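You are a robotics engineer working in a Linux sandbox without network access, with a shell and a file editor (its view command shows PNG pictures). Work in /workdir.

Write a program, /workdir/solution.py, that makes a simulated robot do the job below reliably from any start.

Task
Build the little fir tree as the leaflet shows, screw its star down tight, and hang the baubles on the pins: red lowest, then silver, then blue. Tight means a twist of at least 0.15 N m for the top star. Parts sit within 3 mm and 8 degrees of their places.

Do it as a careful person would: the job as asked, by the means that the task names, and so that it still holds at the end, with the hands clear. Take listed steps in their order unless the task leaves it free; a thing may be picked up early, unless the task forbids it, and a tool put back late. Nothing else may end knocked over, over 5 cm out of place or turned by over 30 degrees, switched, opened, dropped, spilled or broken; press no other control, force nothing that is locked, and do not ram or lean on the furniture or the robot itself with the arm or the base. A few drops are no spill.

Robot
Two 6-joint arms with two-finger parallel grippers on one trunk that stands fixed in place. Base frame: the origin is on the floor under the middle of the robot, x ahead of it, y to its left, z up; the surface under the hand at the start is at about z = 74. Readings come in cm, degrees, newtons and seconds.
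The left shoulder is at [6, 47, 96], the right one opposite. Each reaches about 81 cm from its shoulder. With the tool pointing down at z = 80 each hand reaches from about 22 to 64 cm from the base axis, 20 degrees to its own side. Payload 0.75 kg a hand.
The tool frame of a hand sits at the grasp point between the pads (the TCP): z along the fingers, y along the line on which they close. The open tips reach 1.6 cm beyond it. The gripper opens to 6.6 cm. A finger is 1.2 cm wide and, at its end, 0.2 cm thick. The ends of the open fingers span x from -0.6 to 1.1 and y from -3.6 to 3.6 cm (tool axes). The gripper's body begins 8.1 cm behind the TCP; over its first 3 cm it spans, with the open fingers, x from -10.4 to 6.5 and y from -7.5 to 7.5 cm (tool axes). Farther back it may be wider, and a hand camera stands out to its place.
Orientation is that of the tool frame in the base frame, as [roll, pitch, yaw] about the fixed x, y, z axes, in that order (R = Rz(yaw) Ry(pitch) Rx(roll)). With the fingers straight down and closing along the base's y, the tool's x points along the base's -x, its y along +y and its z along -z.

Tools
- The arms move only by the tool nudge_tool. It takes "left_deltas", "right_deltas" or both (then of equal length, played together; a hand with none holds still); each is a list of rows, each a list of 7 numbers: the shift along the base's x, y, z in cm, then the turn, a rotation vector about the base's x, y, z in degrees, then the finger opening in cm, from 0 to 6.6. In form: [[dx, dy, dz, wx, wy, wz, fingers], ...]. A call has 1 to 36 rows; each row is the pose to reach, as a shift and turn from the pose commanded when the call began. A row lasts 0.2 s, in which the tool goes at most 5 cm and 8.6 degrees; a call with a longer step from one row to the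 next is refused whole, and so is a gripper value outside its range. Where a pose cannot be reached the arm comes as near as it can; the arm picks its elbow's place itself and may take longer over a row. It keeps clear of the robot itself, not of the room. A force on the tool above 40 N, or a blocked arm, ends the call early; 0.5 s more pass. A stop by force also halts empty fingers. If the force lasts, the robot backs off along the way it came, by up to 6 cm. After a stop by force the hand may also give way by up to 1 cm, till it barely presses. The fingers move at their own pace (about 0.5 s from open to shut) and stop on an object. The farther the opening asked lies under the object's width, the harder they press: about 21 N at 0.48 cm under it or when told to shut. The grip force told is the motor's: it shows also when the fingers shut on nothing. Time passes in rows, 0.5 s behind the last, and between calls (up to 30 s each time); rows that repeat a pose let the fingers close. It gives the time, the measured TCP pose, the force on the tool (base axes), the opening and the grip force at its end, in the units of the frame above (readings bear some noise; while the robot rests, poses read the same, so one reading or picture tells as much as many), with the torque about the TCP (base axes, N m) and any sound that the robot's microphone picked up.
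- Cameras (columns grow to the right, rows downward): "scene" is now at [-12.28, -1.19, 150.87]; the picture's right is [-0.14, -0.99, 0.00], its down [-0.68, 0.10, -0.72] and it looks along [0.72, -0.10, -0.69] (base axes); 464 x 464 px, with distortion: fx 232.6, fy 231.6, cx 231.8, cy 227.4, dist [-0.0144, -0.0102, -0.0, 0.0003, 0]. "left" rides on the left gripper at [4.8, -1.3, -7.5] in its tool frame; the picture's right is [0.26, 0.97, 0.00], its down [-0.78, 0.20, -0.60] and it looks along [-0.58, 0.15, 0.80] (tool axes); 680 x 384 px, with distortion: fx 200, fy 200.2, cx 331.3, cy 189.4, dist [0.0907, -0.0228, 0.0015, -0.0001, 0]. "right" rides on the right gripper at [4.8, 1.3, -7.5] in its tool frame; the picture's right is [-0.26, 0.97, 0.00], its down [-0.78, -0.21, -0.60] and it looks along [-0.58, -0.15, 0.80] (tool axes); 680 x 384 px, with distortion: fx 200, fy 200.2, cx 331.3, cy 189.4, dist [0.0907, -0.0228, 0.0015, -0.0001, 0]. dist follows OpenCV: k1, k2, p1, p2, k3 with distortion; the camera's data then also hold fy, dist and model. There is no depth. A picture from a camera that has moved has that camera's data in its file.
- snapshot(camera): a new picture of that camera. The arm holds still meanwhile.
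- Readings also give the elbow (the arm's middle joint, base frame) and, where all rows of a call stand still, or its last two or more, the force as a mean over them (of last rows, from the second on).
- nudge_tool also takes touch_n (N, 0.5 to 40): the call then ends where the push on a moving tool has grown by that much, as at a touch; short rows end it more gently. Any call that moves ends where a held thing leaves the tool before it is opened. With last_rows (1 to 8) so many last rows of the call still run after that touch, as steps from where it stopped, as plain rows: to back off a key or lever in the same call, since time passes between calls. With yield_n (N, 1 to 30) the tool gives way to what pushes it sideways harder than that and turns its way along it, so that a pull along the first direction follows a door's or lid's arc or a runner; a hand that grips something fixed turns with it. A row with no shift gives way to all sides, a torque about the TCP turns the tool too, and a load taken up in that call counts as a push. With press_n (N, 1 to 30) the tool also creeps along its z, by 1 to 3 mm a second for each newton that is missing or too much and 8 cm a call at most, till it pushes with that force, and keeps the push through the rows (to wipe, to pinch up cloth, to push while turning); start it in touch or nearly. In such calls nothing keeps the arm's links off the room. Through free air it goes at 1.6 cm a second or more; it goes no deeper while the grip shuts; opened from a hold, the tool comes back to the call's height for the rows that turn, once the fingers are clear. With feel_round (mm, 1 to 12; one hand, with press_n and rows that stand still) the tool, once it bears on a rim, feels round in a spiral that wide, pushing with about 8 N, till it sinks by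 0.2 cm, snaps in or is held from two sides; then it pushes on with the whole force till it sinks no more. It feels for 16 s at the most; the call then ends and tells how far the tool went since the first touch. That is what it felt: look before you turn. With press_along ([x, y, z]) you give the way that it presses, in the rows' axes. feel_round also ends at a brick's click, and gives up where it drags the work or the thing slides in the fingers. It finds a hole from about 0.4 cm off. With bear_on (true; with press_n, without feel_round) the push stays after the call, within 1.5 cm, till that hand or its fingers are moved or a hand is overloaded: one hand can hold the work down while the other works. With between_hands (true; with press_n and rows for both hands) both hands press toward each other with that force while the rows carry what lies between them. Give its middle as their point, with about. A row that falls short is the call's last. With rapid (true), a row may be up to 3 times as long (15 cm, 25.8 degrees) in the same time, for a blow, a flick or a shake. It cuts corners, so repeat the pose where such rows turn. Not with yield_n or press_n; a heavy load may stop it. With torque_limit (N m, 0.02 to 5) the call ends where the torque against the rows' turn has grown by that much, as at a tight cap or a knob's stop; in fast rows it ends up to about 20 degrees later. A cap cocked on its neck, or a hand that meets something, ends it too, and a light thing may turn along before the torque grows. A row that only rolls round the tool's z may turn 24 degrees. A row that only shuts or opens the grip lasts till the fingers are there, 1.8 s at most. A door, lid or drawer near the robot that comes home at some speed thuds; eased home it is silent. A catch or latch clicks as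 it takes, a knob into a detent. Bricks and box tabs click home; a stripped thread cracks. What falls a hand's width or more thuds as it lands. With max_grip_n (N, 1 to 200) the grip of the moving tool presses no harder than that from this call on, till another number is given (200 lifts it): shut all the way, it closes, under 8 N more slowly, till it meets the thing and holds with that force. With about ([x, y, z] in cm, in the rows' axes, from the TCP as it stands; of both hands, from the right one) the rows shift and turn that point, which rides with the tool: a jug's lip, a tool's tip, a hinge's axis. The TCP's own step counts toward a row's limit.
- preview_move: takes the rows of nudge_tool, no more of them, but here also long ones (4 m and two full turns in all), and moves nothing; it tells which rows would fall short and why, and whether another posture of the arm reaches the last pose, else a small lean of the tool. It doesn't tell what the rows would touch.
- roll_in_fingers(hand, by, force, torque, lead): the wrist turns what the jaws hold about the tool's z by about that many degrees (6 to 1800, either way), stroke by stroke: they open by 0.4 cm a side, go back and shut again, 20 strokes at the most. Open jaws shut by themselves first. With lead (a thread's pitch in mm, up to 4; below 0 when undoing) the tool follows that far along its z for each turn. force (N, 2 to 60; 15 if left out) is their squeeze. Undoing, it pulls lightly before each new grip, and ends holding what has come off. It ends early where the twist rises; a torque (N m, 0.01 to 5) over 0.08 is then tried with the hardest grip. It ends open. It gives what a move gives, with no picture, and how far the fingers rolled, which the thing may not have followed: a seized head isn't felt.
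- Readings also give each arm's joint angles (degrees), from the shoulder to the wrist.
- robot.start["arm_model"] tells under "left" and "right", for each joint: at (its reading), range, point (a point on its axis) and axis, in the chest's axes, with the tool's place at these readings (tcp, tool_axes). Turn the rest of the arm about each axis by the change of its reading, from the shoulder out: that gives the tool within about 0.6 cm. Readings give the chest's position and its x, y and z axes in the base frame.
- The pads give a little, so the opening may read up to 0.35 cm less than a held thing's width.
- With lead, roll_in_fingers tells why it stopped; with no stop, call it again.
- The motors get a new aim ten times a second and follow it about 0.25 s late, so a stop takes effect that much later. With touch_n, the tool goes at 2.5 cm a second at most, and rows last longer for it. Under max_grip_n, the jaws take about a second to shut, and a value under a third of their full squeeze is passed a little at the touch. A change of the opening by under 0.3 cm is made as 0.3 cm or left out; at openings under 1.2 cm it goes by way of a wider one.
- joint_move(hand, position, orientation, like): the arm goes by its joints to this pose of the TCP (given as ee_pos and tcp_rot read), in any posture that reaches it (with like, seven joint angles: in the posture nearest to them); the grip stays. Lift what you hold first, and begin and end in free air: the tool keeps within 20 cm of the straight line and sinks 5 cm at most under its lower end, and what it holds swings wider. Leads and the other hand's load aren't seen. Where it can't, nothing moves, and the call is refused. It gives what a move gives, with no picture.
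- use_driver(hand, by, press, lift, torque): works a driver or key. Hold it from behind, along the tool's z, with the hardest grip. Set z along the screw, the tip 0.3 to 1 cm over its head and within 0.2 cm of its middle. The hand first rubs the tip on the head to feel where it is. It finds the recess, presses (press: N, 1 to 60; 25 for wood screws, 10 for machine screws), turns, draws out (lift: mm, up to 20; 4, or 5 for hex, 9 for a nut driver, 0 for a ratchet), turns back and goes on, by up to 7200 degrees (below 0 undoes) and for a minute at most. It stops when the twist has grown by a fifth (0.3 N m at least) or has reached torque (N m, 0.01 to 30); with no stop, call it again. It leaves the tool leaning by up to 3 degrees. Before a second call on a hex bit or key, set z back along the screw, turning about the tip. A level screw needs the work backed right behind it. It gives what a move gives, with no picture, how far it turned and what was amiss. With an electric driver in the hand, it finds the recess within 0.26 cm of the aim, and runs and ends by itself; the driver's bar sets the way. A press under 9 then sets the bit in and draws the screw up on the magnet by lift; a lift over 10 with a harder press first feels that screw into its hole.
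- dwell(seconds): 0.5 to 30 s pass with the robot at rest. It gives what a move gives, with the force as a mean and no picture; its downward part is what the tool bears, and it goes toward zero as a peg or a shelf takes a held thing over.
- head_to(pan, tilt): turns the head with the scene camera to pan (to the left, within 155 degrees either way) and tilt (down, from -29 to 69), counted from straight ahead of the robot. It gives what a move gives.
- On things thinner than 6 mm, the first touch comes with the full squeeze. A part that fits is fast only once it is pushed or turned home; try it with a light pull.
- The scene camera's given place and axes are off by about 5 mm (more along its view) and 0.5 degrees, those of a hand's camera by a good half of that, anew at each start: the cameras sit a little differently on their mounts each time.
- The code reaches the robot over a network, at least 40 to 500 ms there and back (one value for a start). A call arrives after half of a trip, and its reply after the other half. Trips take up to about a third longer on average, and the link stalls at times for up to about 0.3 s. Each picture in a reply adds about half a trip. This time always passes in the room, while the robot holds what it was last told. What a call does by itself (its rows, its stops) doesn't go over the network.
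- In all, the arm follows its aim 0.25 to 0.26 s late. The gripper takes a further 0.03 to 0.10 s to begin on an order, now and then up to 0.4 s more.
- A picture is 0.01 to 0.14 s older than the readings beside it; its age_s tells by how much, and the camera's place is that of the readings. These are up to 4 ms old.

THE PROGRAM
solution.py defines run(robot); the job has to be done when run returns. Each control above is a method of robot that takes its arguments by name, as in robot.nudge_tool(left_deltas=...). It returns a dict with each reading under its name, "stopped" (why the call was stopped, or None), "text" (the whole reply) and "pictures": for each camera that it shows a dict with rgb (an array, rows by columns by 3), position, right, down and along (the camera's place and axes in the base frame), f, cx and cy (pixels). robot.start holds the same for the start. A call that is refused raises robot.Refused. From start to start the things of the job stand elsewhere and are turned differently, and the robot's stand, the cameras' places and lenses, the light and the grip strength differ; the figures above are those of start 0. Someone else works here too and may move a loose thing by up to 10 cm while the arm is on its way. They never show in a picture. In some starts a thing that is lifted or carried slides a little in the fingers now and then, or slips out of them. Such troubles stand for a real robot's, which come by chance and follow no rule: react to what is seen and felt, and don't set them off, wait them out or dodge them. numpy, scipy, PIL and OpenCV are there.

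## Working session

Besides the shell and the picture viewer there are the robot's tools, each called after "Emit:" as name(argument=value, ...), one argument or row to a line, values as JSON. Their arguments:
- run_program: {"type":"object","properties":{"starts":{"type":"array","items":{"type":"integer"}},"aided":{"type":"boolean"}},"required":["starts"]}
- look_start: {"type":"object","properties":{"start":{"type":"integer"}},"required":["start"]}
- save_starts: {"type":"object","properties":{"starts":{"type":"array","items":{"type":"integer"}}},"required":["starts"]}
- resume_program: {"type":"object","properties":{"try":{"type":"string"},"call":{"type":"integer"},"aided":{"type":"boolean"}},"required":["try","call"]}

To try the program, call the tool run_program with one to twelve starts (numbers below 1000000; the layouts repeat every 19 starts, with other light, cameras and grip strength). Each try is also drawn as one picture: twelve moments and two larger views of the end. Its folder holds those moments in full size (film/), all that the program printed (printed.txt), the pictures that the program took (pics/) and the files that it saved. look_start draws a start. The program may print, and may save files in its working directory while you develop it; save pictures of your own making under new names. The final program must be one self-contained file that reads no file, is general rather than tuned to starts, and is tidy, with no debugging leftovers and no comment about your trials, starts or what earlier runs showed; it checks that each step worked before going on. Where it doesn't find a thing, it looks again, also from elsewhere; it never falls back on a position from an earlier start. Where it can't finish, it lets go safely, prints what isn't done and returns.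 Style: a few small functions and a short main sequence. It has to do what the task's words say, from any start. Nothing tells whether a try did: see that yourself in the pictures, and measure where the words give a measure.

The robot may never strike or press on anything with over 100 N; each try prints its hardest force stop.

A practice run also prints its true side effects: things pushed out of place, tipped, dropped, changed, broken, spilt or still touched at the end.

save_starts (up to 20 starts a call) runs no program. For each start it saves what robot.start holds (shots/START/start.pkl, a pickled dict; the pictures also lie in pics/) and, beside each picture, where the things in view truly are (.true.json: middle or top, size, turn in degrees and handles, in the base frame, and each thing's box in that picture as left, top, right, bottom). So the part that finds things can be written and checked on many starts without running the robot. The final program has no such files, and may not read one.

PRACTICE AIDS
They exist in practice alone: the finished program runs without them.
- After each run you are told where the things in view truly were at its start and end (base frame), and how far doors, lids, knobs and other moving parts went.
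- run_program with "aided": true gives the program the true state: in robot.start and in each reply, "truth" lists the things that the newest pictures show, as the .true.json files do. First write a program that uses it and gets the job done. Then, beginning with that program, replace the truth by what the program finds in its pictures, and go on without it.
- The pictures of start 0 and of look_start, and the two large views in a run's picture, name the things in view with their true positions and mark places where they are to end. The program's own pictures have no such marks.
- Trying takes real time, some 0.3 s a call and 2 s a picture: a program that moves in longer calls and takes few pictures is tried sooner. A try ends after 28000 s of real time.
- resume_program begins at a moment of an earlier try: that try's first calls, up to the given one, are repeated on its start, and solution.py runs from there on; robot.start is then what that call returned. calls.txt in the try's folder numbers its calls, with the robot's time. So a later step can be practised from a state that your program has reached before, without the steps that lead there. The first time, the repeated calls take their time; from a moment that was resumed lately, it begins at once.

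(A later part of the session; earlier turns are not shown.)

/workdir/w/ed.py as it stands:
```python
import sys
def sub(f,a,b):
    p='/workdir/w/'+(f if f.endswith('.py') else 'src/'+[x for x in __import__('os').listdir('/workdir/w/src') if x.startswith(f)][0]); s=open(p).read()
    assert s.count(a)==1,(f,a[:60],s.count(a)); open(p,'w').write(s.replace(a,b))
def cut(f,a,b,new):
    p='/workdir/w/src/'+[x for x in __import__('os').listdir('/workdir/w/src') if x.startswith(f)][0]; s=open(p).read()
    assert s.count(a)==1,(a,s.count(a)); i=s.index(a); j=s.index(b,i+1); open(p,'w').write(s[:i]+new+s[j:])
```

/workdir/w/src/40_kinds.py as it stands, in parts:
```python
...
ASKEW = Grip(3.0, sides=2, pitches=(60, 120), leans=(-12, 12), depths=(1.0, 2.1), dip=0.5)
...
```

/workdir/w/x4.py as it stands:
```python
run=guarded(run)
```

```bash
cd /workdir/w; cat src/70_moves.py
```

```text
# ------------------------------------------------------------------ moving

def free_path(room, arm, pose):
    """A short joint path to the pose that keeps the hand and its load clear of everything, and the room it has to spare."""
    q, obstacles, options = arm.solve(pose), room.obstacles(arm), []
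    lifts = np.outer([0, 5, 10, 16, 24], [0, -1, 0, 0, 0.5, 0])
    swerves = RANDOM.normal(size=(300, 6)) * np.outer(np.linspace(0.3, 1.6, 300), [12, 12, 15, 25, 20, 25])
    for detour in np.r_[lifts, swerves]:
        path = np.r_[[arm.goal], arm.joint_path(q, detour, count=5)]
        poses = arm.pose_at(path)
        gaps = room.gap(arm, poses, max(arm.width, arm.opening), obstacles, loaded=True)
        gone = np.r_[0, np.cumsum(length(np.diff(place(poses), axis=0)))]
        needed = np.minimum(WIDE, np.minimum(gaps[0] + 0.2 * gone, gaps[-1] + 0.2 * (gone[-1] - gone)) - 0.2)
        slack = np.minimum(path - arm.LOW, arm.HIGH - path).min(-1)
        options.append((min((gaps - needed).min(), slack.min() - min(slack[0] - 0.5, -3)), path))
        if options[-1][0] >= 0:
            break
    return max(options, key=lambda option: option[0])


def travel(room, arm, pose):
    """Takes the hand through free air, by way of its rest if need be."""
    if not arm.exact:
        arm.jump(arm.pose)
    spare, path = free_path(room, arm, pose)
    if spare < -0.6 and pose is not arm.rest:
        park(room, arm)
        spare, path = free_path(room, arm, pose)
    if spare < -1:
        raise Trouble(f'no free way for the {arm.side} arm')
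    arm.follow(np.r_[path[1:], path[-1:]])


def park(room, *arms):
    for arm in arms:
        if length(place(arm.pose) - place(arm.rest)) > 2:
            travel(room, arm, arm.rest)


@contextlib.contextmanager
def way_back(arm, pose):
    """Takes the hand straight back to this pose if there is trouble."""
    try:
        yield
    except Trouble:
        arm.line(pose, step=0.8)
        raise


# ----------------------------------------------------------------- looking

SWEEP = [(57, 33, 88, 40, 110), (55, 26, 88, 85, 120), (25, 21, 88, 45, 120), (36, 20, 89, 30, 115), (37, 42, 88, 35, 120),
         (25, 49, 94, -5, 70), (30, 22, 91, -35, 90), (54, 23, 89, -70, 95), (57, 26, 88, -100, 110), (59, 25, 90, -130, 120),
         (41, 20, 90, -145, 70), (57, 46, 88, -105, 100), (46, 49, 90, -95, 85), (28, 39, 87, -90, 120)]


def glances(room, arm, point, count=2, distance=13.0, rise=55.0):
    """New views of the point from different sides. They also tell how the hand's load sits."""
    views, held = [], []
    for _ in range(count):
        travel(room, arm, plan_look(room, arm, point, distance, rise, views))
        view = arm.look()
        views.append(view.without(carry_balls(arm.pose, room.load(arm))))
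        held.append(view.within(arm.pose))
    for part in room.on(arm):
        refit_held(part, held)
    return views


def refit(part, views):
    """Corrects the pose of a loose part; tells whether the views show it about there."""
    pose = fit(part.kind.shape, part.pose, views, (0.5, 0.5, 0.5, 20, 20, 20), reach=0.4)
    score = merit(part.kind, pose, views)
    if score < SURE:
        score, pose = max((score + 0.05, pose), identify(part.kind, place(part.pose), views), key=lambda guess: guess[0])
    if score > LIKELY:
        part.put(pose, part.base)
    return score > LIKELY


def refit_held(part, views):
    """Corrects how the part sits in the hand, from views that are counted from that hand."""
    by_plate = part.kind is STAR and part.base.width < 2
    if by_plate and len(views) < 3:     # the hand's own camera sees it only edge-on
        return
    roll = 1.5 if by_plate or part.kind in STACK else 15
    kind = replace(BEAD, marks=None) if part.kind is BEAD else part.kind
    part.seat = search(kind, part.seat, views, (0.6, 0.04, 0.6, roll, 15, roll))
    if part.kind in STACK and kind.shown(part.seat, views) < 0.28:
        part.seat = search(kind, part.seat, views, (0.6, 0.04, 0.6, roll, 50, roll))
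    if part.kind in BAUBLES and hand_gap(inverse(part.seat), part.base.width, kind.balls[1:]) < -0.2:
        part.seat = find_ring(kind, part.seat, views)       # a ring can't lie inside a finger


def cross_check(room, part, views):
    """Corrects how the part sits in the hand with the other hand's views; returns these, made to agree with the holder."""
    holder, anchor = part.base, shift(part.kind.grip.anchor * Z)
    if part.kind not in BAUBLES:
        seen = search(part.kind, part.pose, views, (0.4, 0.4, 0.4, 12, 12, 12))
        views = [view.within(shift(place(seen @ anchor) - place(part.pose @ anchor))) for view in views]
    both = [holder.look(), *views]
    refit_held(part, [view.within(holder.pose) for view in both])
    if part.kind in BAUBLES:
        pins = [[*ball_[:3], 0.35] for bough in room.stacked for ball_ in bough.balls if ball_[3] < 0.3]
        part.seat = find_ring(part.kind, part.seat, [view.without(np.array(pins)).within(holder.pose) for view in both])
    return views


def second_opinion(room, part, point, rise):
    """The free hand's views of the held part at its work; none if it can't get there."""
    helper, views = part.base.partner, []
    with contextlib.suppress(Trouble):
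        views = cross_check(room, part, glances(room, helper, point, rise=rise))
    park(room, helper)
    return views


def tree_kind(room):
    """The tree as it now looks: its bare post, its two topmost parts, and the ends of the boughs below these."""
    covered = max([POT] + [part.seat[2, 3] + part.kind.rise for part in room.on(room.stand)])
    shapes, greens = [STAND.shape[STAND.shape[:, 2] > covered]] + [STAND.blob] * (len(room.stacked) < 4), []
    for part in room.stacked:
        shape, reach = part.kind.shape, part.kind.reach
        ends = (np.abs(shape[:, 0]) > reach - 3.5) & (shape[:, 2] > -0.3) & (reach > 0)
        shapes.append(posed(shape if part in room.stacked[-2:] else shape[ends], part.seat))
        if reach:
            spots = grid(reach * np.array([-0.7, -0.55, -0.4, 0.4, 0.55, 0.7]), [-0.9, 0.9], [0.4])
            greens.append(marks(carry(part.seat, spots), GREEN))
    return replace(STAND, shape=np.concatenate(shapes), marks=np.concatenate(greens) if greens else None)


def refit_tree(room, views):
    """Corrects the stand's pose; tells whether the views show it within a few centimetres of there."""
    tree, start = tree_kind(room), upright([*place(room.stand.pose)[:2], TABLE], heading(room.stand.pose[:3, 0]))
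    shape, spread = tree.shape, (0.4, 0.4, 0.2, 0.1, 0.1, 1.0 if tree.marks is None else 4.0)
    wide = grid(*2 * [np.linspace(-4.2, 4.2, 29)], [0])
    close = grid(*2 * [np.linspace(-0.8, 0.8, 9)], np.linspace(-0.4, 0.4, 5))
    guesses = [start, best_of(shape, shift(wide) @ start, views, 2)]
    if tree.marks is not None:
        turned = (shift(wide)[:, None] @ start @ spin(2, np.arange(-90, 90, 7.5))).reshape(-1, 4, 4)
        greenness = np.concatenate([staining(tree.marks, piece, views) for piece in np.array_split(turned, 10)])
        guesses.append(settle(tree, turned[np.argsort(-greenness)[:1200]], views, spread))
    poses = np.array([fit(shape, best_of(shape, shift(close) @ guess, views, 1), views, spread, reach=0.25)
                      for guess in guesses])
    scores = tree.shown(poses, views) - 0.02 * length(place(poses) - place(start))
    pose = poses[scores.argmax()]
    if tree.marks is None:
        found = max(scores.max(), evidence(shape[length(shape[:, :2]) < 1.7], pose, views)[0]) > 0.23
    else:
        found = scores.max() > 0.35 and evidence(shape, pose, views)[0] > 0.18
    if found:
        room.stand.put(upright(place(pose), heading(pose[:3, 0])))
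    return found


def spot_pot(room):
    """Where the head's camera sees the stand's pot."""
    view = View(room.robot.snapshot(camera='scene')['pictures']['scene'])
    xs = np.arange(18, 70, 0.4)
    points = grid(xs, np.arange(-36, 36, 0.4), [TABLE + POT - 1])
    red = np.nan_to_num(STAND.likeness(tints_at(points, [view], within=200))).reshape(len(xs), -1)
    radii = length(grid(*[0.4 * np.arange(-22, 23)] * 2)).reshape(45, 45)
    score = cv2.filter2D(red, -1, (radii < 6) - 0.5 * ((radii > 7) & (radii < 9)), borderType=cv2.BORDER_CONSTANT)
    return points[score.argmax()] * [1, 1, 0] + TABLE * Z


def find_tree(room, arm):
    """Finds the stand and its turn wherever it now is."""
    park(room, *room.arms)
    stand = room.stand
    stand.put(upright(spot_pot(room), heading(stand.pose[:3, 0])))
    views = glances(room, arm, place(stand.pose) + (16 if len(room.stacked) > 3 else 12) * Z, 3, 17.0, 40.0)
    if len(room.stacked) < 2:
        refit_tree(room, views)
        shifts = shift(grid(*2 * [np.linspace(-0.2, 0.2, 5)], [0]))
        stand.put(best_of(tree_kind(room).shape, shifts[:, None] @ stand.pose @ spin(2, np.arange(-45, 45)), views, 0))
    if not refit_tree(room, views):
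        raise Trouble('the stand is not to be seen')
    return views


def look_at_tree(room, arm, height=POST - 1.5, distance=13.0, rise=35.0):
    """Measures the tree's place with the arm that is to work on it; returns the views."""
    views = glances(room, arm, place(room.stand.pose) + height * Z, 2, distance, rise)
    return views if refit_tree(room, views) else find_tree(room, arm)


def add_found(room, floor, views, least):
    """Looks in the views for all parts that are not known."""
    missing = list(KIT)
    for part in room.parts[1:]:
        missing.remove(part.kind)
    taken = [*room.obstacles(), *room.mistaken]
    room.parts += [Part(*found) for found in census(missing, floor, views, taken, least)]


def sweep(room, stray=0.0):
    """Views of the whole table, each arm on its own side, from about `stray` off the usual places."""
    views = []
    for arm in room.arms:
        park(room, arm.partner)
        for x, y, z, towards, pitch in SWEEP:
            start = [x, y * arm.sign, z] + stray * RANDOM.uniform([-1, -1, 0], 1)
            poses = shift(start + np.outer(range(12), [-0.5, 1.5 * arm.sign, 0.3])) @ pointing(towards * arm.sign, pitch)
            free = (room.gap(arm, poses, OPEN, room.obstacles(arm)) > WIDE) & (arm.slack(poses) > -3)
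            if free.any():
                travel(room, arm, poses[free.argmax()])
                views.append(arm.look())
    return views


def nearer_arm(room, point):
    return room.arms[int(point[1] < place(room.stand.pose)[1] + 3)]


def picking_arm(room, part):
    """The nearer arm; for a bough if possible the left one, which alone gets every bough onto the post."""
    arm = nearer_arm(room, place(part.pose))
    if part.kind in BOUGHS and arm.side == 'right':
        with contextlib.suppress(Trouble):
            plan_pick(room, arm.partner, part, clearing_grips(part.kind)[-1])
            return arm.partner
    return arm


def search_round(room, part):
    """Looks for a part that is not where it should be, round the spot below that place."""
    point = room.floor(place(part.pose)[None])[0]
    room.parts.remove(part)
    arm = nearer_arm(room, point)
    with contextlib.suppress(Trouble):
        park(room, arm.partner)
        add_found(room, room.floor_near(point, 18), glances(room, arm, point, 5, 21.0, 60.0), LIKELY)


def inspect(room, part):
    """Looks closely at a loose part and its neighbours, and searches round it if it is gone. Returns the arm and its views."""
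    arm, point = picking_arm(room, part), place(part.pose)
    park(room, arm.partner)
    views = glances(room, arm, point, distance=13.0 + 0.4 * part.kind.reach)
    if not refit(part, views):
        search_round(room, part)
        room.mistaken.append([*point, 1.5])
        raise Trouble(f'the {part.kind.name} is not where it was')
    for other in room.on(None):
        if other is not part and length(place(other.pose) - point) < 6:
            refit(other, views)
    return arm, views


# ---------------------------------------------------------------- handling

def close_on(arm, part, grip):
    arm.grip(0)
    if abs(arm.width - grip.width + 0.1) > 0.4:
        arm.grip(grip.opening)
        raise Trouble(f'the {arm.side} hand missed the {part.kind.name}')


def take(room, arm, part, grip, grasp, views):
    """Closes the fingers on the part, after a last look from just before it."""
    grasp = grasp @ shift(grip.dip * Z)
    hover, arm.opening = part.pose @ grasp @ shift(-HOVER * Z), grip.opening
    travel(room, arm, hover)
    views = [*views, arm.look()]
    pose = search(part.kind, part.pose, views, (0.3, 0.3, 0.3, 1.5, 1.5, 1.5))
    if part.kind.shown(pose, views[-1:]) < 0.17:
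        raise Trouble(f'the {part.kind.name} is not where it was')
    with way_back(arm, hover):
        arm.line(*backed(pose @ grasp, 1.5, 0), step=0.9)
        close_on(arm, part, grip)
    part.base, part.seat = arm, inverse(grasp)


def feel(arm, part):
    """Looks how the part sits in the hand; tells whether that is as before."""
    before = part.seat
    refit_held(part, [arm.look().within(arm.pose)])
    change = difference(part.seat, before)
    return length(change[:3]) < 0.3 and length(change[3:]) < 6


def pick(room, arm, part, grip, grasp, views):
    try:
        take(room, arm, part, grip, grasp, views)
    except Trouble:
        search_round(room, part)
        raise
    arm.line(shift(5 * Z) @ arm.pose_at(arm.goal), step=1.2)
    feel(arm, part)


def approach(room, part, target):
    """Brings the held part to the start of its way to the target; returns that way."""
    arm, way = part.base, plan_way(room, part.base, part, target)[0]
    travel(room, arm, shift(unit(place(way[0]) - place(way[1]))) @ way[0] @ inverse(part.seat))
    return way


def present(room, part, target):
    """Approaches the target until the part is seen to sit still in the hand; returns the way there."""
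    for _ in range(3):
        way = approach(room, part, target)
        if feel(part.base, part):
            break
    part.base.line(way[0] @ inverse(part.seat), step=0.4)
    return way


def let_go(part, target, base):
    """Opens the fingers and backs off."""
    arm = part.base
    target.part, target.arm, target.grasp = part, arm, inverse(part.seat)
    arm.grip(target.grip.opening)
    part.put(part.pose, base)
    arm.line(*backed(arm.pose_at(arm.goal), 2.5, target.retreat), step=1.2)


def lay_down(room, part):
    target = OnTable(room, part)
    part.base.line(present(room, part, target)[-1] @ inverse(part.seat), step=1.0)
    let_go(part, target, None)


def put_aside(room, part):
    """Moves a loose part to a free spot; tells whether there was room."""
    arm, views = inspect(room, part)
    target = OnTable(room, part)
    for grip in clearing_grips(part.kind):
        target.grip = grip
        grasp = cost_of(plan_move, room, arm, part, target)[0]
        if grasp is not None:
            pick(room, arm, part, grip, grasp, views)
            lay_down(room, part)
            return True
    return False


def hand_over(room, part, target):
    """Passes the part to the other hand; tells whether there was a way to."""
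    giver, taker, first = part.base, part.base.partner, inverse(part.seat)
    park(room, taker)
    try:
        meeting = plan_meeting(room, part, giver, first, plan_second_grasp(room, taker, part, first, target))
    except Trouble:
        return False
    travel(room, giver, meeting @ first)
    views = glances(room, taker, place(part.pose @ shift((part.kind in BAUBLES) * RING * Z)), rise=20.0)
    cross_check(room, part, views)
    take(room, taker, part, target.grip, plan_second_grasp(room, taker, part, inverse(part.seat), target, here=True), views)
    giver.grip(part.kind.grip.opening)
    giver.line(*backed(giver.pose_at(giver.goal), 2, HOVER), step=1.2)
    feel(taker, part)
    return True


def cost_of(plan, *arguments):
    """The result and the cost of a plan; the cost is infinite if there is none."""
    try:
        return plan(*arguments)
    except Trouble:
        return None, np.inf


def pick_for(room, part, target):
    """Picks a loose part up, if possible with a grasp that suits its target; tells whether there was room."""
    arm, views = inspect(room, part)
    grasp, cost = cost_of(plan_move, room, arm, part, target)
    grip = target.grip
    if cost > 1.8:
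        with contextlib.suppress(Trouble):
            grasp, grip = plan_handover(room, arm, part, target), part.kind.grip
    if grasp is not None:
        pick(room, arm, part, grip, grasp, views)
    return grasp is not None


def loose_parts(room, kind):
    """The loose parts of this kind; if none is known, the whole table is searched."""
    parts = [part for part in room.nearest(place(room.stand.pose)) if part.kind is kind]
    if not parts:
        views = sweep(room, stray=4.0)
        for part in room.on(None):
            if part.kind in look_alikes(kind) or merit(part.kind, part.pose, nearest(views, place(part.pose))) < POSSIBLE:
                room.parts.remove(part)
        add_found(room, room.floor_near(0 * X, 99), views, POSSIBLE)
        if kind not in [part.kind for part in room.on(None)]:
            room.mistaken = []
        raise Trouble(f'no {kind.name} was in sight')
    return parts


def fetch(room, target):
    """Gets a part for the target into a hand that can take it there."""
    part = room.held()
    if part and part.kind is not target.kind:
        lay_down(room, part)
    if not room.held():
        parts = loose_parts(room, target.kind)
        part = next((part for part in parts if pick_for(room, part, target)), None)
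        if not part:
            any(put_aside(room, other) for other in room.nearest(place(parts[0].pose))[:3])
            raise Trouble(f'there was no room to pick the {target.kind.name} up')
    suits = abs(part.base.width - target.grip.width) < 0.6
    cost = cost_of(plan_way, room, part.base, part, target)[1] if suits else np.inf
    if cost > 1.8 and not hand_over(room, part, target) and cost == np.inf:
        raise Trouble(f'the {part.kind.name} sits badly in the hand')
    park(room, part.base.partner)
    return part
```

```bash
cd /workdir/w; cat src/80_job.py; cat t43.py mixall.sh mixsum.sh build.sh
```

```text
# ----------------------------------------------------------------- the job

def survey(room):
    """Calibrates the arms and finds the furniture and the parts."""
    for arm in room.arms:
        arm.jump(arm.rest)
    room.stand = Part(STAND, upright(spot_pot(room)))
    room.parts = [room.stand]
    room.solids = FIXTURES + UNSURVEYED
    room.keep_out = with_radius(raised(room.stand.pose, 10, 13)[:, :3, 3], 8.0)
    views = sweep(room)
    for arm in room.arms:
        park(room, *room.arms)
        room.stand.put(upright(spot_pot(room)))
        room.keep_out = with_radius(raised(room.stand.pose, 9, 12, 15, 18)[:, :3, 3], 3.0)
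        views += glances(room, arm, place(room.stand.pose) + 12 * Z, 4, 19.0, 42.0)
    park(room, *room.arms)
    calibrate(room.arms, views)
    for arm in room.arms:
        balance(arm, [view for view in views if view.arm is arm])
    room.solids, room.keep_out = list(FIXTURES), np.zeros((0, 4))
    map_furniture(room, views)
    refit_tree(room, views[-8:])
    add_found(room, room.floor_near(0 * X, 99), views, POSSIBLE)


def move_stand(room):
    """Sets the stand where both arms reach the whole tree."""
    stand, target = room.stand, WorkSpot(room, STAND)
    for part in room.on(None):
        if ball_gap(part.balls, with_radius(between(place(stand.pose), [36, 3, TABLE], 1.0), 7.5)) < 0:
            put_aside(room, part)
    find_tree(room, room.arms[1])
    stand.put(upright(place(stand.pose), target.YAW + wrap(heading(stand.pose[:3, 0]) - target.YAW, 90)))
    park(room, *room.arms)
    arm = min(room.arms, key=lambda arm: cost_of(plan_move, room, arm, stand, target)[1])
    views = look_at_tree(room, arm)
    take(room, arm, stand, STAND.grip, plan_move(room, arm, stand, target)[0], views)
    try:
        arm.line(shift(2.5 * Z) @ arm.pose_at(arm.goal), step=1.2)
        arm.line(*plan_way(room, arm, stand, target)[0] @ inverse(stand.seat), step=1.0)
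    finally:
        let_go(stand, target, None)
        stand.put(upright([*place(stand.pose)[:2], TABLE], heading(stand.pose[:3, 0])))
    room.spot = place(stand.pose)
    look_at_tree(room, arm)
    if room.stand_astray():
        raise Trouble('the stand is not where it was set')


def sink(part, pose, enough):
    """Lowers the part towards this pose, wiggling it where it catches; tells whether it got below the height `enough`."""
    arm, phase = part.base, np.linspace(0, 4 * np.pi, 17)
    swing = np.c_[np.cos(phase), np.sin(phase), np.zeros((17, 3)), 20 * np.sin(1.5 * phase)]
    arm.line(pose @ inverse(part.seat), step=0.4)
    for size in (0.1, 0.18, 0.26, 0.34):
        if part.pose[2, 3] > enough:
            if part.pose[2, 3] - part.kind.rise < TABLE + POST - 0.4:
                arm.grip(0, force=6)    # a light grip lets the part line up with the post
            arm.line(*moved(pose, size * swing) @ inverse(part.seat), pose @ inverse(part.seat))
    return part.pose[2, 3] < enough


def slide_on(room, target):
    """Fetches the next part and slides it down the post."""
    part = fetch(room, target)
    arm = part.base
    look_at_tree(room, arm)
    way = present(room, part, target)
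    top, end = way[0, 2, 3] - 1.5, way[-1, 2, 3]
    shoulder = top - (STUD - POST) - 1.2
    stops = top - 1.2, *np.linspace(shoulder, min(shoulder, end), 1 + int(max(shoulder - end + 2.4, 0) / 2.5))
    with way_back(arm, way[0] @ inverse(part.seat)):
        for stop in stops:
            if not sink(part, shift((stop - end) * Z) @ way[-1], max(stop + 0.6, top - target.entry + 0.25)):
                break
        if part.pose[2, 3] > top - 0.6 or length((place(part.pose) - place(room.stand.pose))[:2]) > 0.55:
            raise Trouble(f'the {part.kind.name} does not go onto the post')
    arm.line(arm.pose)
    let_go(part, target, room.stand)


def height_on_post(room, target, views):
    """Finds the part on the post; returns how far above its seat it is, or None if it isn't there."""
    part, seat = target.part, place(room.stand.pose @ target.seat)
    poses = raised(shift(seat - place(part.pose)) @ part.pose, *np.arange(0, target.entry, 0.15))
    pose = poses[np.argmax(part.kind.shown(poses, views, 1) + 0.05 * (np.arange(len(poses)) == 0))]
    part.put(fit(part.kind.shape, pose, views, (0.2, 0.2, 0.3, 3, 3, 5), reach=0.3), room.stand)
    return part.pose[2, 3] - seat[2] if part.kind.shown(part.pose, views) > 0.33 else None


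def stack(room, target):
    """Puts the next part on the post and checks its seat."""
    if not target.part:
        if room.stand_astray() and len(room.stacked) < 6 and not room.held():
            with contextlib.suppress(Trouble):
                move_stand(room)
        slide_on(room, target)
    part, arm = target.part, target.arm
    views = glances(room, arm, place(room.stand.pose @ target.seat), rise=35.0)
    height = height_on_post(room, target, views)
    if height is None or height > 0.3:
        views = find_tree(room, arm) + glances(room, arm, place(room.stand.pose @ target.seat), rise=35.0)
        height = height_on_post(room, target, views)
    if height is None:
        target.part = None
        search_round(room, part)
        raise Trouble(f'the {part.kind.name} is not on the post')
    if height > 0.3:
        take(room, arm, part, target.grip, target.grasp, views)
        target.part = None
        arm.line(shift((target.entry + 1.5 - height) * Z) @ arm.pose_at(arm.goal), step=0.8)
        raise Trouble(f'the {part.kind.name} stuck on the post')
    part.seat = upright(place(target.seat), heading(part.seat[:3, 0]))
    room.stacked.append(part)


# ---------------------------------------------------------------- the star

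TIGHT_TWIST = 0.21      # N m as read, which includes the wrist's own friction
LAST_ROLL = 150


def start_star(room, target):
    """Fetches the star, dabs it about until the stud is in its hole, and gives it a first turn."""
    star = fetch(room, target)
    arm = star.base
    look_at_tree(room, arm, STUD - 1)
    present(room, star, target)
    views = second_opinion(room, star, place(room.stand.pose) + (STUD + 1) * Z, rise=15.0)
    if views:
        refit_tree(room, views)
    tip = upright(place(room.stand.pose) + (STUD + STAR_FOOT) * Z, heading(star.pose[:3, 0]))
    grasp = inverse(star.seat)
    with way_back(arm, arm.pose):
        for offset in np.r_[[0 * X], circle(0.13, 0, 6), [0 * X], circle(0.26, 0, 12)]:
            arm.line(*raised(shift(offset) @ tip, 0.5, 0.2, -0.75) @ grasp, step=0.25)
            if star.pose[2, 3] < tip[2, 3] - 0.35:
                break
            arm.line(shift(offset + 0.5 * Z) @ tip @ grasp, step=0.4)
        else:
            raise Trouble('the star does not go onto the stud')
    try:
        arm.line(*upright([*place(star.pose)[:2], tip[2, 3] - 1.25], heading(tip[:3, 0]) + target.TURNS) @ grasp)
        arm.line(arm.pose)
    finally:
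        let_go(star, target, room.stand)


def look_at_star(room, star):
    """Finds the star on the tree. Returns the arm that looked, its views, and the star's height above its seat or None."""
    for _ in range(2):
        arm = min(room.arms, key=lambda arm: length(arm.shoulder - place(star.pose)))
        park(room, arm.partner)
        views = look_at_tree(room, arm, STUD)
        seat = place(room.stand.pose) + (POT + 2 * sum(kind.rise for kind in STACK) + STAR_FOOT) * Z
        poses = raised(upright(seat, np.arange(0, 180, 4)), 0, 0.25, 0.5).reshape(-1, 4, 4)
        pose = fit(STAR.shape, poses[STAR.shown(poses, views, 1).argmax()], views, (0.2, 0.2, 0.3, 1, 1, 5), reach=0.3)
        if STAR.shown(pose, views) > 0.35:
            star.put(upright(place(pose), heading(pose[:3, 0])), room.stand)
            return arm, views, pose[2, 3] - seat[2]
    return arm, views, None


def screw(arm, star):
    """Turns the held star down, half a turn at a time, until it resists. Pressing keeps the stand from turning too soon."""
    axis, grasp = shift(place(star.pose)), shift(-place(star.pose)) @ arm.pose
    start, end = 0.0, arm.roll(arm.pose) - LAST_ROLL

    def turned(yaw, press=0.0):
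        return shift(-press * Z) @ axis @ spin(2, yaw) @ grasp

    def resists(yaw):
        arm.line(turned(yaw, 1.0))
        return arm.torque[2] > TIGHT_TWIST

    for _ in range(14):
        for yaw in np.linspace(start, end, int((start - end) / 20) + 2):
            if resists(yaw) and resists(yaw - 8):
                return
        axis, start = shift(-0.05 * Z) @ axis, end + 180
        arm.line(turned(end), step=0.5)
        arm.grip(OPEN)
        arm.line(*turned(np.linspace(end, start, 7)))
        close_on(arm, star, BY_PLATE)
    raise Trouble('the star does not get tight')


@contextlib.contextmanager
def holding_star(room, target, arm, views):
    """Holds the star that is on the tree, with the wrist ready for a clockwise turn."""
    star, grasps = target.part, BY_PLATE.grasps(np.array([[0, 0, 0, 0.5], [0.5, 0, 0, 0.5]]))
    take(room, arm, star, BY_PLATE, grasps[np.abs(arm.roll(star.pose @ grasps) + 70).argmin()], views)
    try:
        yield
        arm.line(arm.pose)
    finally:
        let_go(star, target, room.stand)


def crown(room, target):
    """Screws the star down tight and checks its seat."""
    if not target.part:
        start_star(room, target)
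    star = target.part
    arm, views, height = look_at_star(room, star)
    if height is None:
        target.part = None
        search_round(room, star)
        raise Trouble('the star is not on the stud')
    with holding_star(room, target, arm, views):
        screw(arm, star)
    height = look_at_star(room, star)[2]
    if height is None or height > 0.25:
        raise Trouble('the star is not down on the top bough')


def turn_tree(room, top, degrees):
    """Turns the whole tree clockwise by its tight star. Pauses on the way rock the baubles down to the roots of their pins."""
    while degrees > 10:
        arm, views, _ = look_at_star(room, top.part)
        with holding_star(room, top, arm, views):
            axis, before = shift(place(top.part.pose)), room.stand.pose
            stroke = min(degrees, LAST_ROLL - arm.roll(arm.pose))
            yaws = np.linspace(0, -stroke, int(stroke / 5.4) + 2)
            arm.line(*axis @ spin(2, yaws.repeat(2)) @ inverse(axis) @ arm.pose)
            room.stand.put(before @ spin(2, -stroke))
        look_at_tree(room, arm, 13, 20.0, 50.0)
        degrees -= stroke


# ------------------------------------------------------------- the baubles

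PULL = 1.0


def refit_pin(room, target, views):
    """Corrects the tree's pose from views of the target's pin; tells whether they show it."""
    bough = target.bough
    shape = bough.kind.shape[length(carry(bough.pose, bough.kind.shape[:, :3]) - place(target.root)) < 5]
    shifts = shift(grid(*3 * [np.linspace(-0.5, 0.5, 5)]))
    guess = best_of(shape, shifts[:, None] @ bough.pose @ spin(2, np.arange(-12, 12.1, 1.5)), views, 1)
    pose = fit(shape, guess, views, (0.3, 0.3, 0.3, 0.3, 0.3, 2), reach=0.25)
    found = evidence(shape, pose, views)[0] > 0.37
    if found:
        room.stand.put(pose @ inverse(bough.seat))
    return found


def look_at_pin(room, arm, target, count=2, drop=0.0):
    """Measures the pin's place with the arm that is to work on it; returns the views."""
    for _ in range(2):
        views = glances(room, arm, place(target.root) - drop * Z, count, rise=35.0)
        if refit_pin(room, target, views):
            return views
        find_tree(room, arm)
    raise Trouble('the pin is not to be seen')


def easiest_turn(room, target):
    """Chooses the pin; returns by how much the tree should turn so that the next bauble is easily hung there."""
    part = loose_parts(room, target.kind)[0]
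    arm, start, options = nearer_arm(room, place(part.pose)), room.stand.pose, []
    target.choose_end(arm)
    facing = heading(target.root[:3, 0]) - heading(arm.shoulder - place(start))
    for degrees in np.r_[0, np.sort((facing + np.array([-55, -10, 30])) % 360)]:
        room.stand.put(start @ spin(2, -degrees))
        options.append((cost_of(plan_move, room, arm, part, target)[1] + 0.3 * (degrees > 0), degrees))
        if options[-1][0] < 1.2:
            break
    room.stand.put(start)
    return min(options)[1]


def check_ring(room, part, target, views):
    """Measures ring and pin anew, if possible with the free hand too; returns the ring's place counted from the pin's root."""
    more = second_opinion(room, part, place(part.pose @ shift(RING * Z)), rise=35.0)
    if more:
        refit_pin(room, target, views + more)
    else:
        feel(part.base, part)
    return place(inverse(target.root) @ part.pose @ shift(RING * Z))


def caught(arm):
    """Tells whether something holds the hand back in a light pull downwards."""
    start, height = arm.pose_at(arm.goal), arm.pose[2, 3]
    arm.line(shift(-PULL * Z) @ start, step=0.4)
    sunk = height - arm.pose[2, 3]
    arm.line(start, step=0.4)
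    return sunk < 0.75 * PULL


def hang_on(room, target, top):
    """Fetches a bauble and slips its ring over the pin."""
    if not room.held():
        turn_tree(room, top, easiest_turn(room, target))
    part = fetch(room, target)
    arm = part.base
    views = look_at_pin(room, arm, target)
    present(room, part, target)
    check_ring(room, part, target, views)
    way = approach(room, part, target)
    with way_back(arm, arm.pose):
        arm.line(*way[:3] @ inverse(part.seat), step=0.4)
        ring = check_ring(room, part, target, views)
        if abs(ring[0] - 0.7) > 0.6 or length(ring[1:]) > 0.7:
            raise Trouble(f'the ring of the {part.kind.name} missed the pin')
        arm.line(shift(target.root[:3, :3] @ (target.WAY[-1] - ring)) @ arm.pose, step=0.4)
        if not caught(arm):
            raise Trouble(f'the ring of the {part.kind.name} is not round the pin')
    let_go(part, target, room.stand)


def hangs(room, target, views):
    """Tells whether the views show the target's bauble hanging from its pin."""
    part = target.part
    below = upright(carry(target.root, 0.3 * X[None])[0] - (RING + 0.5) * Z, heading(target.root[:3, 0]))
    part.put(search(part.kind, below, views, (0.5, 0.5, 0.3, 6, 6, 25)), room.stand)
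    return merit(part.kind, part.pose, views) > 0.2


def decorate(room, target, top):
    """Hangs a bauble on the pin, if it has none, and checks that it is there."""
    if not target.part:
        hang_on(room, target, top)
    arm = nearer_arm(room, place(target.root))
    park(room, arm.partner)
    if not any(hangs(room, target, look_at_pin(room, arm, target, count, drop=1.2)) for count in (2, 4)):
        part, target.part = target.part, None
        search_round(room, part)
        raise Trouble(f'the {target.kind.name} does not hang on its pin')


def hangs_square(room, target, top):
    """Checks the pin's bauble; tells whether its ring lies flat against the bough's end."""
    decorate(room, target, top)
    pose = inverse(target.bough.pose) @ target.part.pose
    return abs(pose[0, 3]) < target.bough.kind.reach + 0.35 and abs(wrap(heading(pose[:3, 0]), 180)) < 6


def straighten(room, pins, top):
    """Rocks the baubles into their places and checks them all, if need be twice."""
    if all(pin.part for pin in pins):
        turn_tree(room, top, 120)
    for pin in pins:
        if not any(hangs_square(room, pin, top) for _ in range(2)):
            raise Trouble(f'a {pin.kind.name} hangs askew')


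# ------------------------------------------------------- the main sequence

def recover(room, afresh):
    """Searches for what has slipped out of the fingers; to start afresh, lays down what they still hold."""
    part = room.held()
    if part:
        part.base.grip(0)
        if part.base.width < 0.3:
            part.base.grip(OPEN)
            part.put(part.pose)
            search_round(room, part)
        elif afresh:
            lay_down(room, part)


def attempt(room, step, *arguments, tries=12):
    """Does a step of the job, again if need be; tells whether it worked."""
    for failures in range(tries):
        try:
            if failures:
                recover(room, afresh=failures % 3 == 0)
            step(room, *arguments)
            return True
        except (Trouble, ValueError, room.robot.Refused) as trouble:
            print(trouble)
    return False


def stand_back(room):
    """Lays down what the hands still hold and takes them clear."""
    recover(room, afresh=True)
    park(room, *room.arms)


def job(room):
    """The steps in their order, each as its words, its function and that function's arguments."""
    top, pins = OnStud(room, STAR), [OnPin(room, tier) for tier in (0, 0, 1, 1, 2, 2)]
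    return [('find the parts', survey), ('set the stand within reach', move_stand),
            *[(f'put the {kind.name} on the post', stack, OnPost(room, level)) for level, kind in enumerate(STACK)],
            ('screw the star down', crown, top),
            *[(f'hang a {pin.kind.name}', decorate, pin, top) for pin in pins],
            ('straighten the baubles', straighten, pins, top)]


def run(robot):
    room = Room(robot)
    steps = job(room)
    while steps and attempt(room, *steps[0][1:]):
        steps.pop(0)
    attempt(room, stand_back, tries=3)
    print('Not done: ' + ', '.join(step[0] for step in steps) if steps else 'The tree is built and decorated.')
from dev import *
for seed,name in eval(sys.argv[1]):
    room=loadrun(f'/tmp/m{seed}',-1); kind=KINDS[name]
    for p in [p for p in room.on(None) if p.kind is kind]:
        c=place(p.pose); print('==',seed,name,c,'x',p.pose[:3,0],'z',p.pose[:3,2],'steps',[round(float(s.gap(c[None]*[1,1,0]+74.3*Z)[0]),1) for s in room.steps],'leaf %.1f'%room.solids[-1].gap(c[None])[0],'front',room.front,'stand',place(room.stand.pose))
        print('  neighbours',[(q.kind.name,round(float(ball_gap(p.balls,q.balls)),1)) for q in room.nearest(c)[1:4]])
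        arm=nearer_arm(room,c); arm.partner.joints=arm.partner.solve(arm.partner.rest); print('  reach %.1f'%length((c-arm.shoulder)[:2]))
        usual=kind.grip
        for grip in [usual]+clearing_grips(kind)[kind not in BOUGHS:]:
            u=RANDOM.random((30000,4)); G=grip.grasps(u); st,cost,bound=taking(room,arm,p,grip,G)
            e=ease(room,st,cost,bound); tool=p.pose@G; sl=arm.slack(backed(tool,HOVER,0)).min(0); ok=(sl>2.7)&(tool[:,2,2]<-0.1)&(bound>.45)
            k=np.flatnonzero(ok)[:3000]; pts=carry(tool[k],hand_points(grip.opening))
            gs=np.array([h.gap(pts).min(-1) for h in [room.solids[0],room.solids[-1]]+room.steps]+[hand_gap(tool[k],grip.opening,room.obstacles(arm,[p])),hand_gap(tool[k],grip.opening,p.balls)])
            b=gs.min(0).argmax() if len(k) else 0
            print('  ease %.2f'%e.max(),'reachable',ok.sum(),'gaps table,leaf,L,R,r1,r2,others,self',gs[:,b] if len(k) else '', 'slack %.1f'%sl[k[b]] if len(k) else '')
            t=OnTable(room,p); t.grip=grip; print('  aside cost',cost_of(plan_move,room,arm,p,t)[1])
#!/bin/bash
export OMP_NUM_THREADS=1 OPENBLAS_NUM_THREADS=1; cd /workdir
for s in "$@"; do rm -rf /tmp/m$s; done
echo "$@" | tr ' ' '\n' | xargs -P2 -I{} timeout 600 python w/mix.py {} >/dev/null
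for s in "$@"; do echo "== $s: $(head -1 /tmp/m$s/log.txt | cut -d' ' -f3-) handovers $(grep -c handover /tmp/m$s/log.txt) $(grep MARK /tmp/m$s/log.txt | tail -1 | cut -d' ' -f1,2,4-)"; grep "PRINT\|Error" /tmp/m$s/log.txt | grep -v "is built" | cut -c1-110 | head -4; done
#!/bin/bash
for s in "$@"; do [ -f /tmp/m$s/log.txt ] && echo "$s $(tail -1 /tmp/m$s/log.txt | cut -d' ' -f4- | cut -c1-17) | $(grep PRINT /tmp/m$s/log.txt | grep -v 'is built\|Not done' | cut -d' ' -f4- | uniq -c | tr -s ' ' | tr '\n' ';' | sed 's/there was no room to pick the/NR/g' | cut -c1-200)"; done
#!/bin/bash
# usage: build.sh tail.py  -> solution.py
cd /workdir; cat w/src/*.py "$@" > solution.py; python -m py_compile solution.py && wc -l solution.py
```

```bash
cd /workdir/w; export OMP_NUM_THREADS=1 OPENBLAS_NUM_THREADS=1; python - <<'E'
from ed import sub
sub('40',"replace(ASKEW, width=2.8, pitches=(25, 155), slide=0.55 * kind.reach)]","replace(ASKEW, width=2.8, pitches=(25, 155), leans=(-22, 22), slide=0.55 * kind.reach)]")
E
cd ..; w/build.sh w/log.py w/x4.py; cd w; python t43.py "[(3001,'long bough')]"; ./mixall.sh 3001 3006; ./mixsum.sh 3001 3006
```

```text
2343 solution.py
== 3001 long bough [61.82 39.29 74.96] x [0.06 1.   0.01] z [ 0.35 -0.03  0.94] steps [0.9, 58.0, 61.0, 61.0] leaf 12.3 front 24.5 stand [35.97  4.55 74.  ]
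  neighbours [('short bough', 11.8), ('shortest bough', 24.0), ('medium bough', 15.4)]
  reach 56.4
  ease -2.35 reachable 0 gaps table,leaf,L,R,r1,r2,others,self  
  aside cost inf
  ease -0.06 reachable 0 gaps table,leaf,L,R,r1,r2,others,self  
  aside cost inf
  ease 1.35 reachable 2711 gaps table,leaf,L,R,r1,r2,others,self [ 1.09 10.95  0.68 56.69 59.71 59.71 17.99  0.67] slack 4.1
  aside cost 1.2769060603362847
== 3001: layout 6 16 [49.49 -0.15 74.  ] handovers 0 324 404s 13 FAILED crown star cpu 157
103 131s PRINT there was no room to pick the long bough up
240 303s PRINT dropped star [-1.2 11.8] 76
254 320s PRINT there was no room to pick the star up
268 337s PRINT there was no room to pick the star up
== 3006: layout 4 4 [40.88  4.09 74.  ] handovers 0 326 407s 13 FAILED crown star cpu 179
206 262s PRINT there was no room to pick the bead up
242 305s PRINT dropped star [11.7  5.8] -3
256 322s PRINT there was no room to pick the star up
270 339s PRINT there was no room to pick the star up
3001 Not done: screw t |  1 NR long bough up; 1 dropped star [-1.2 11.8] 76; 6 NR star up;
3006 Not done: screw t |  1 NR bead up; 1 dropped star [11.7 5.8] -3; 6 NR star up;
```

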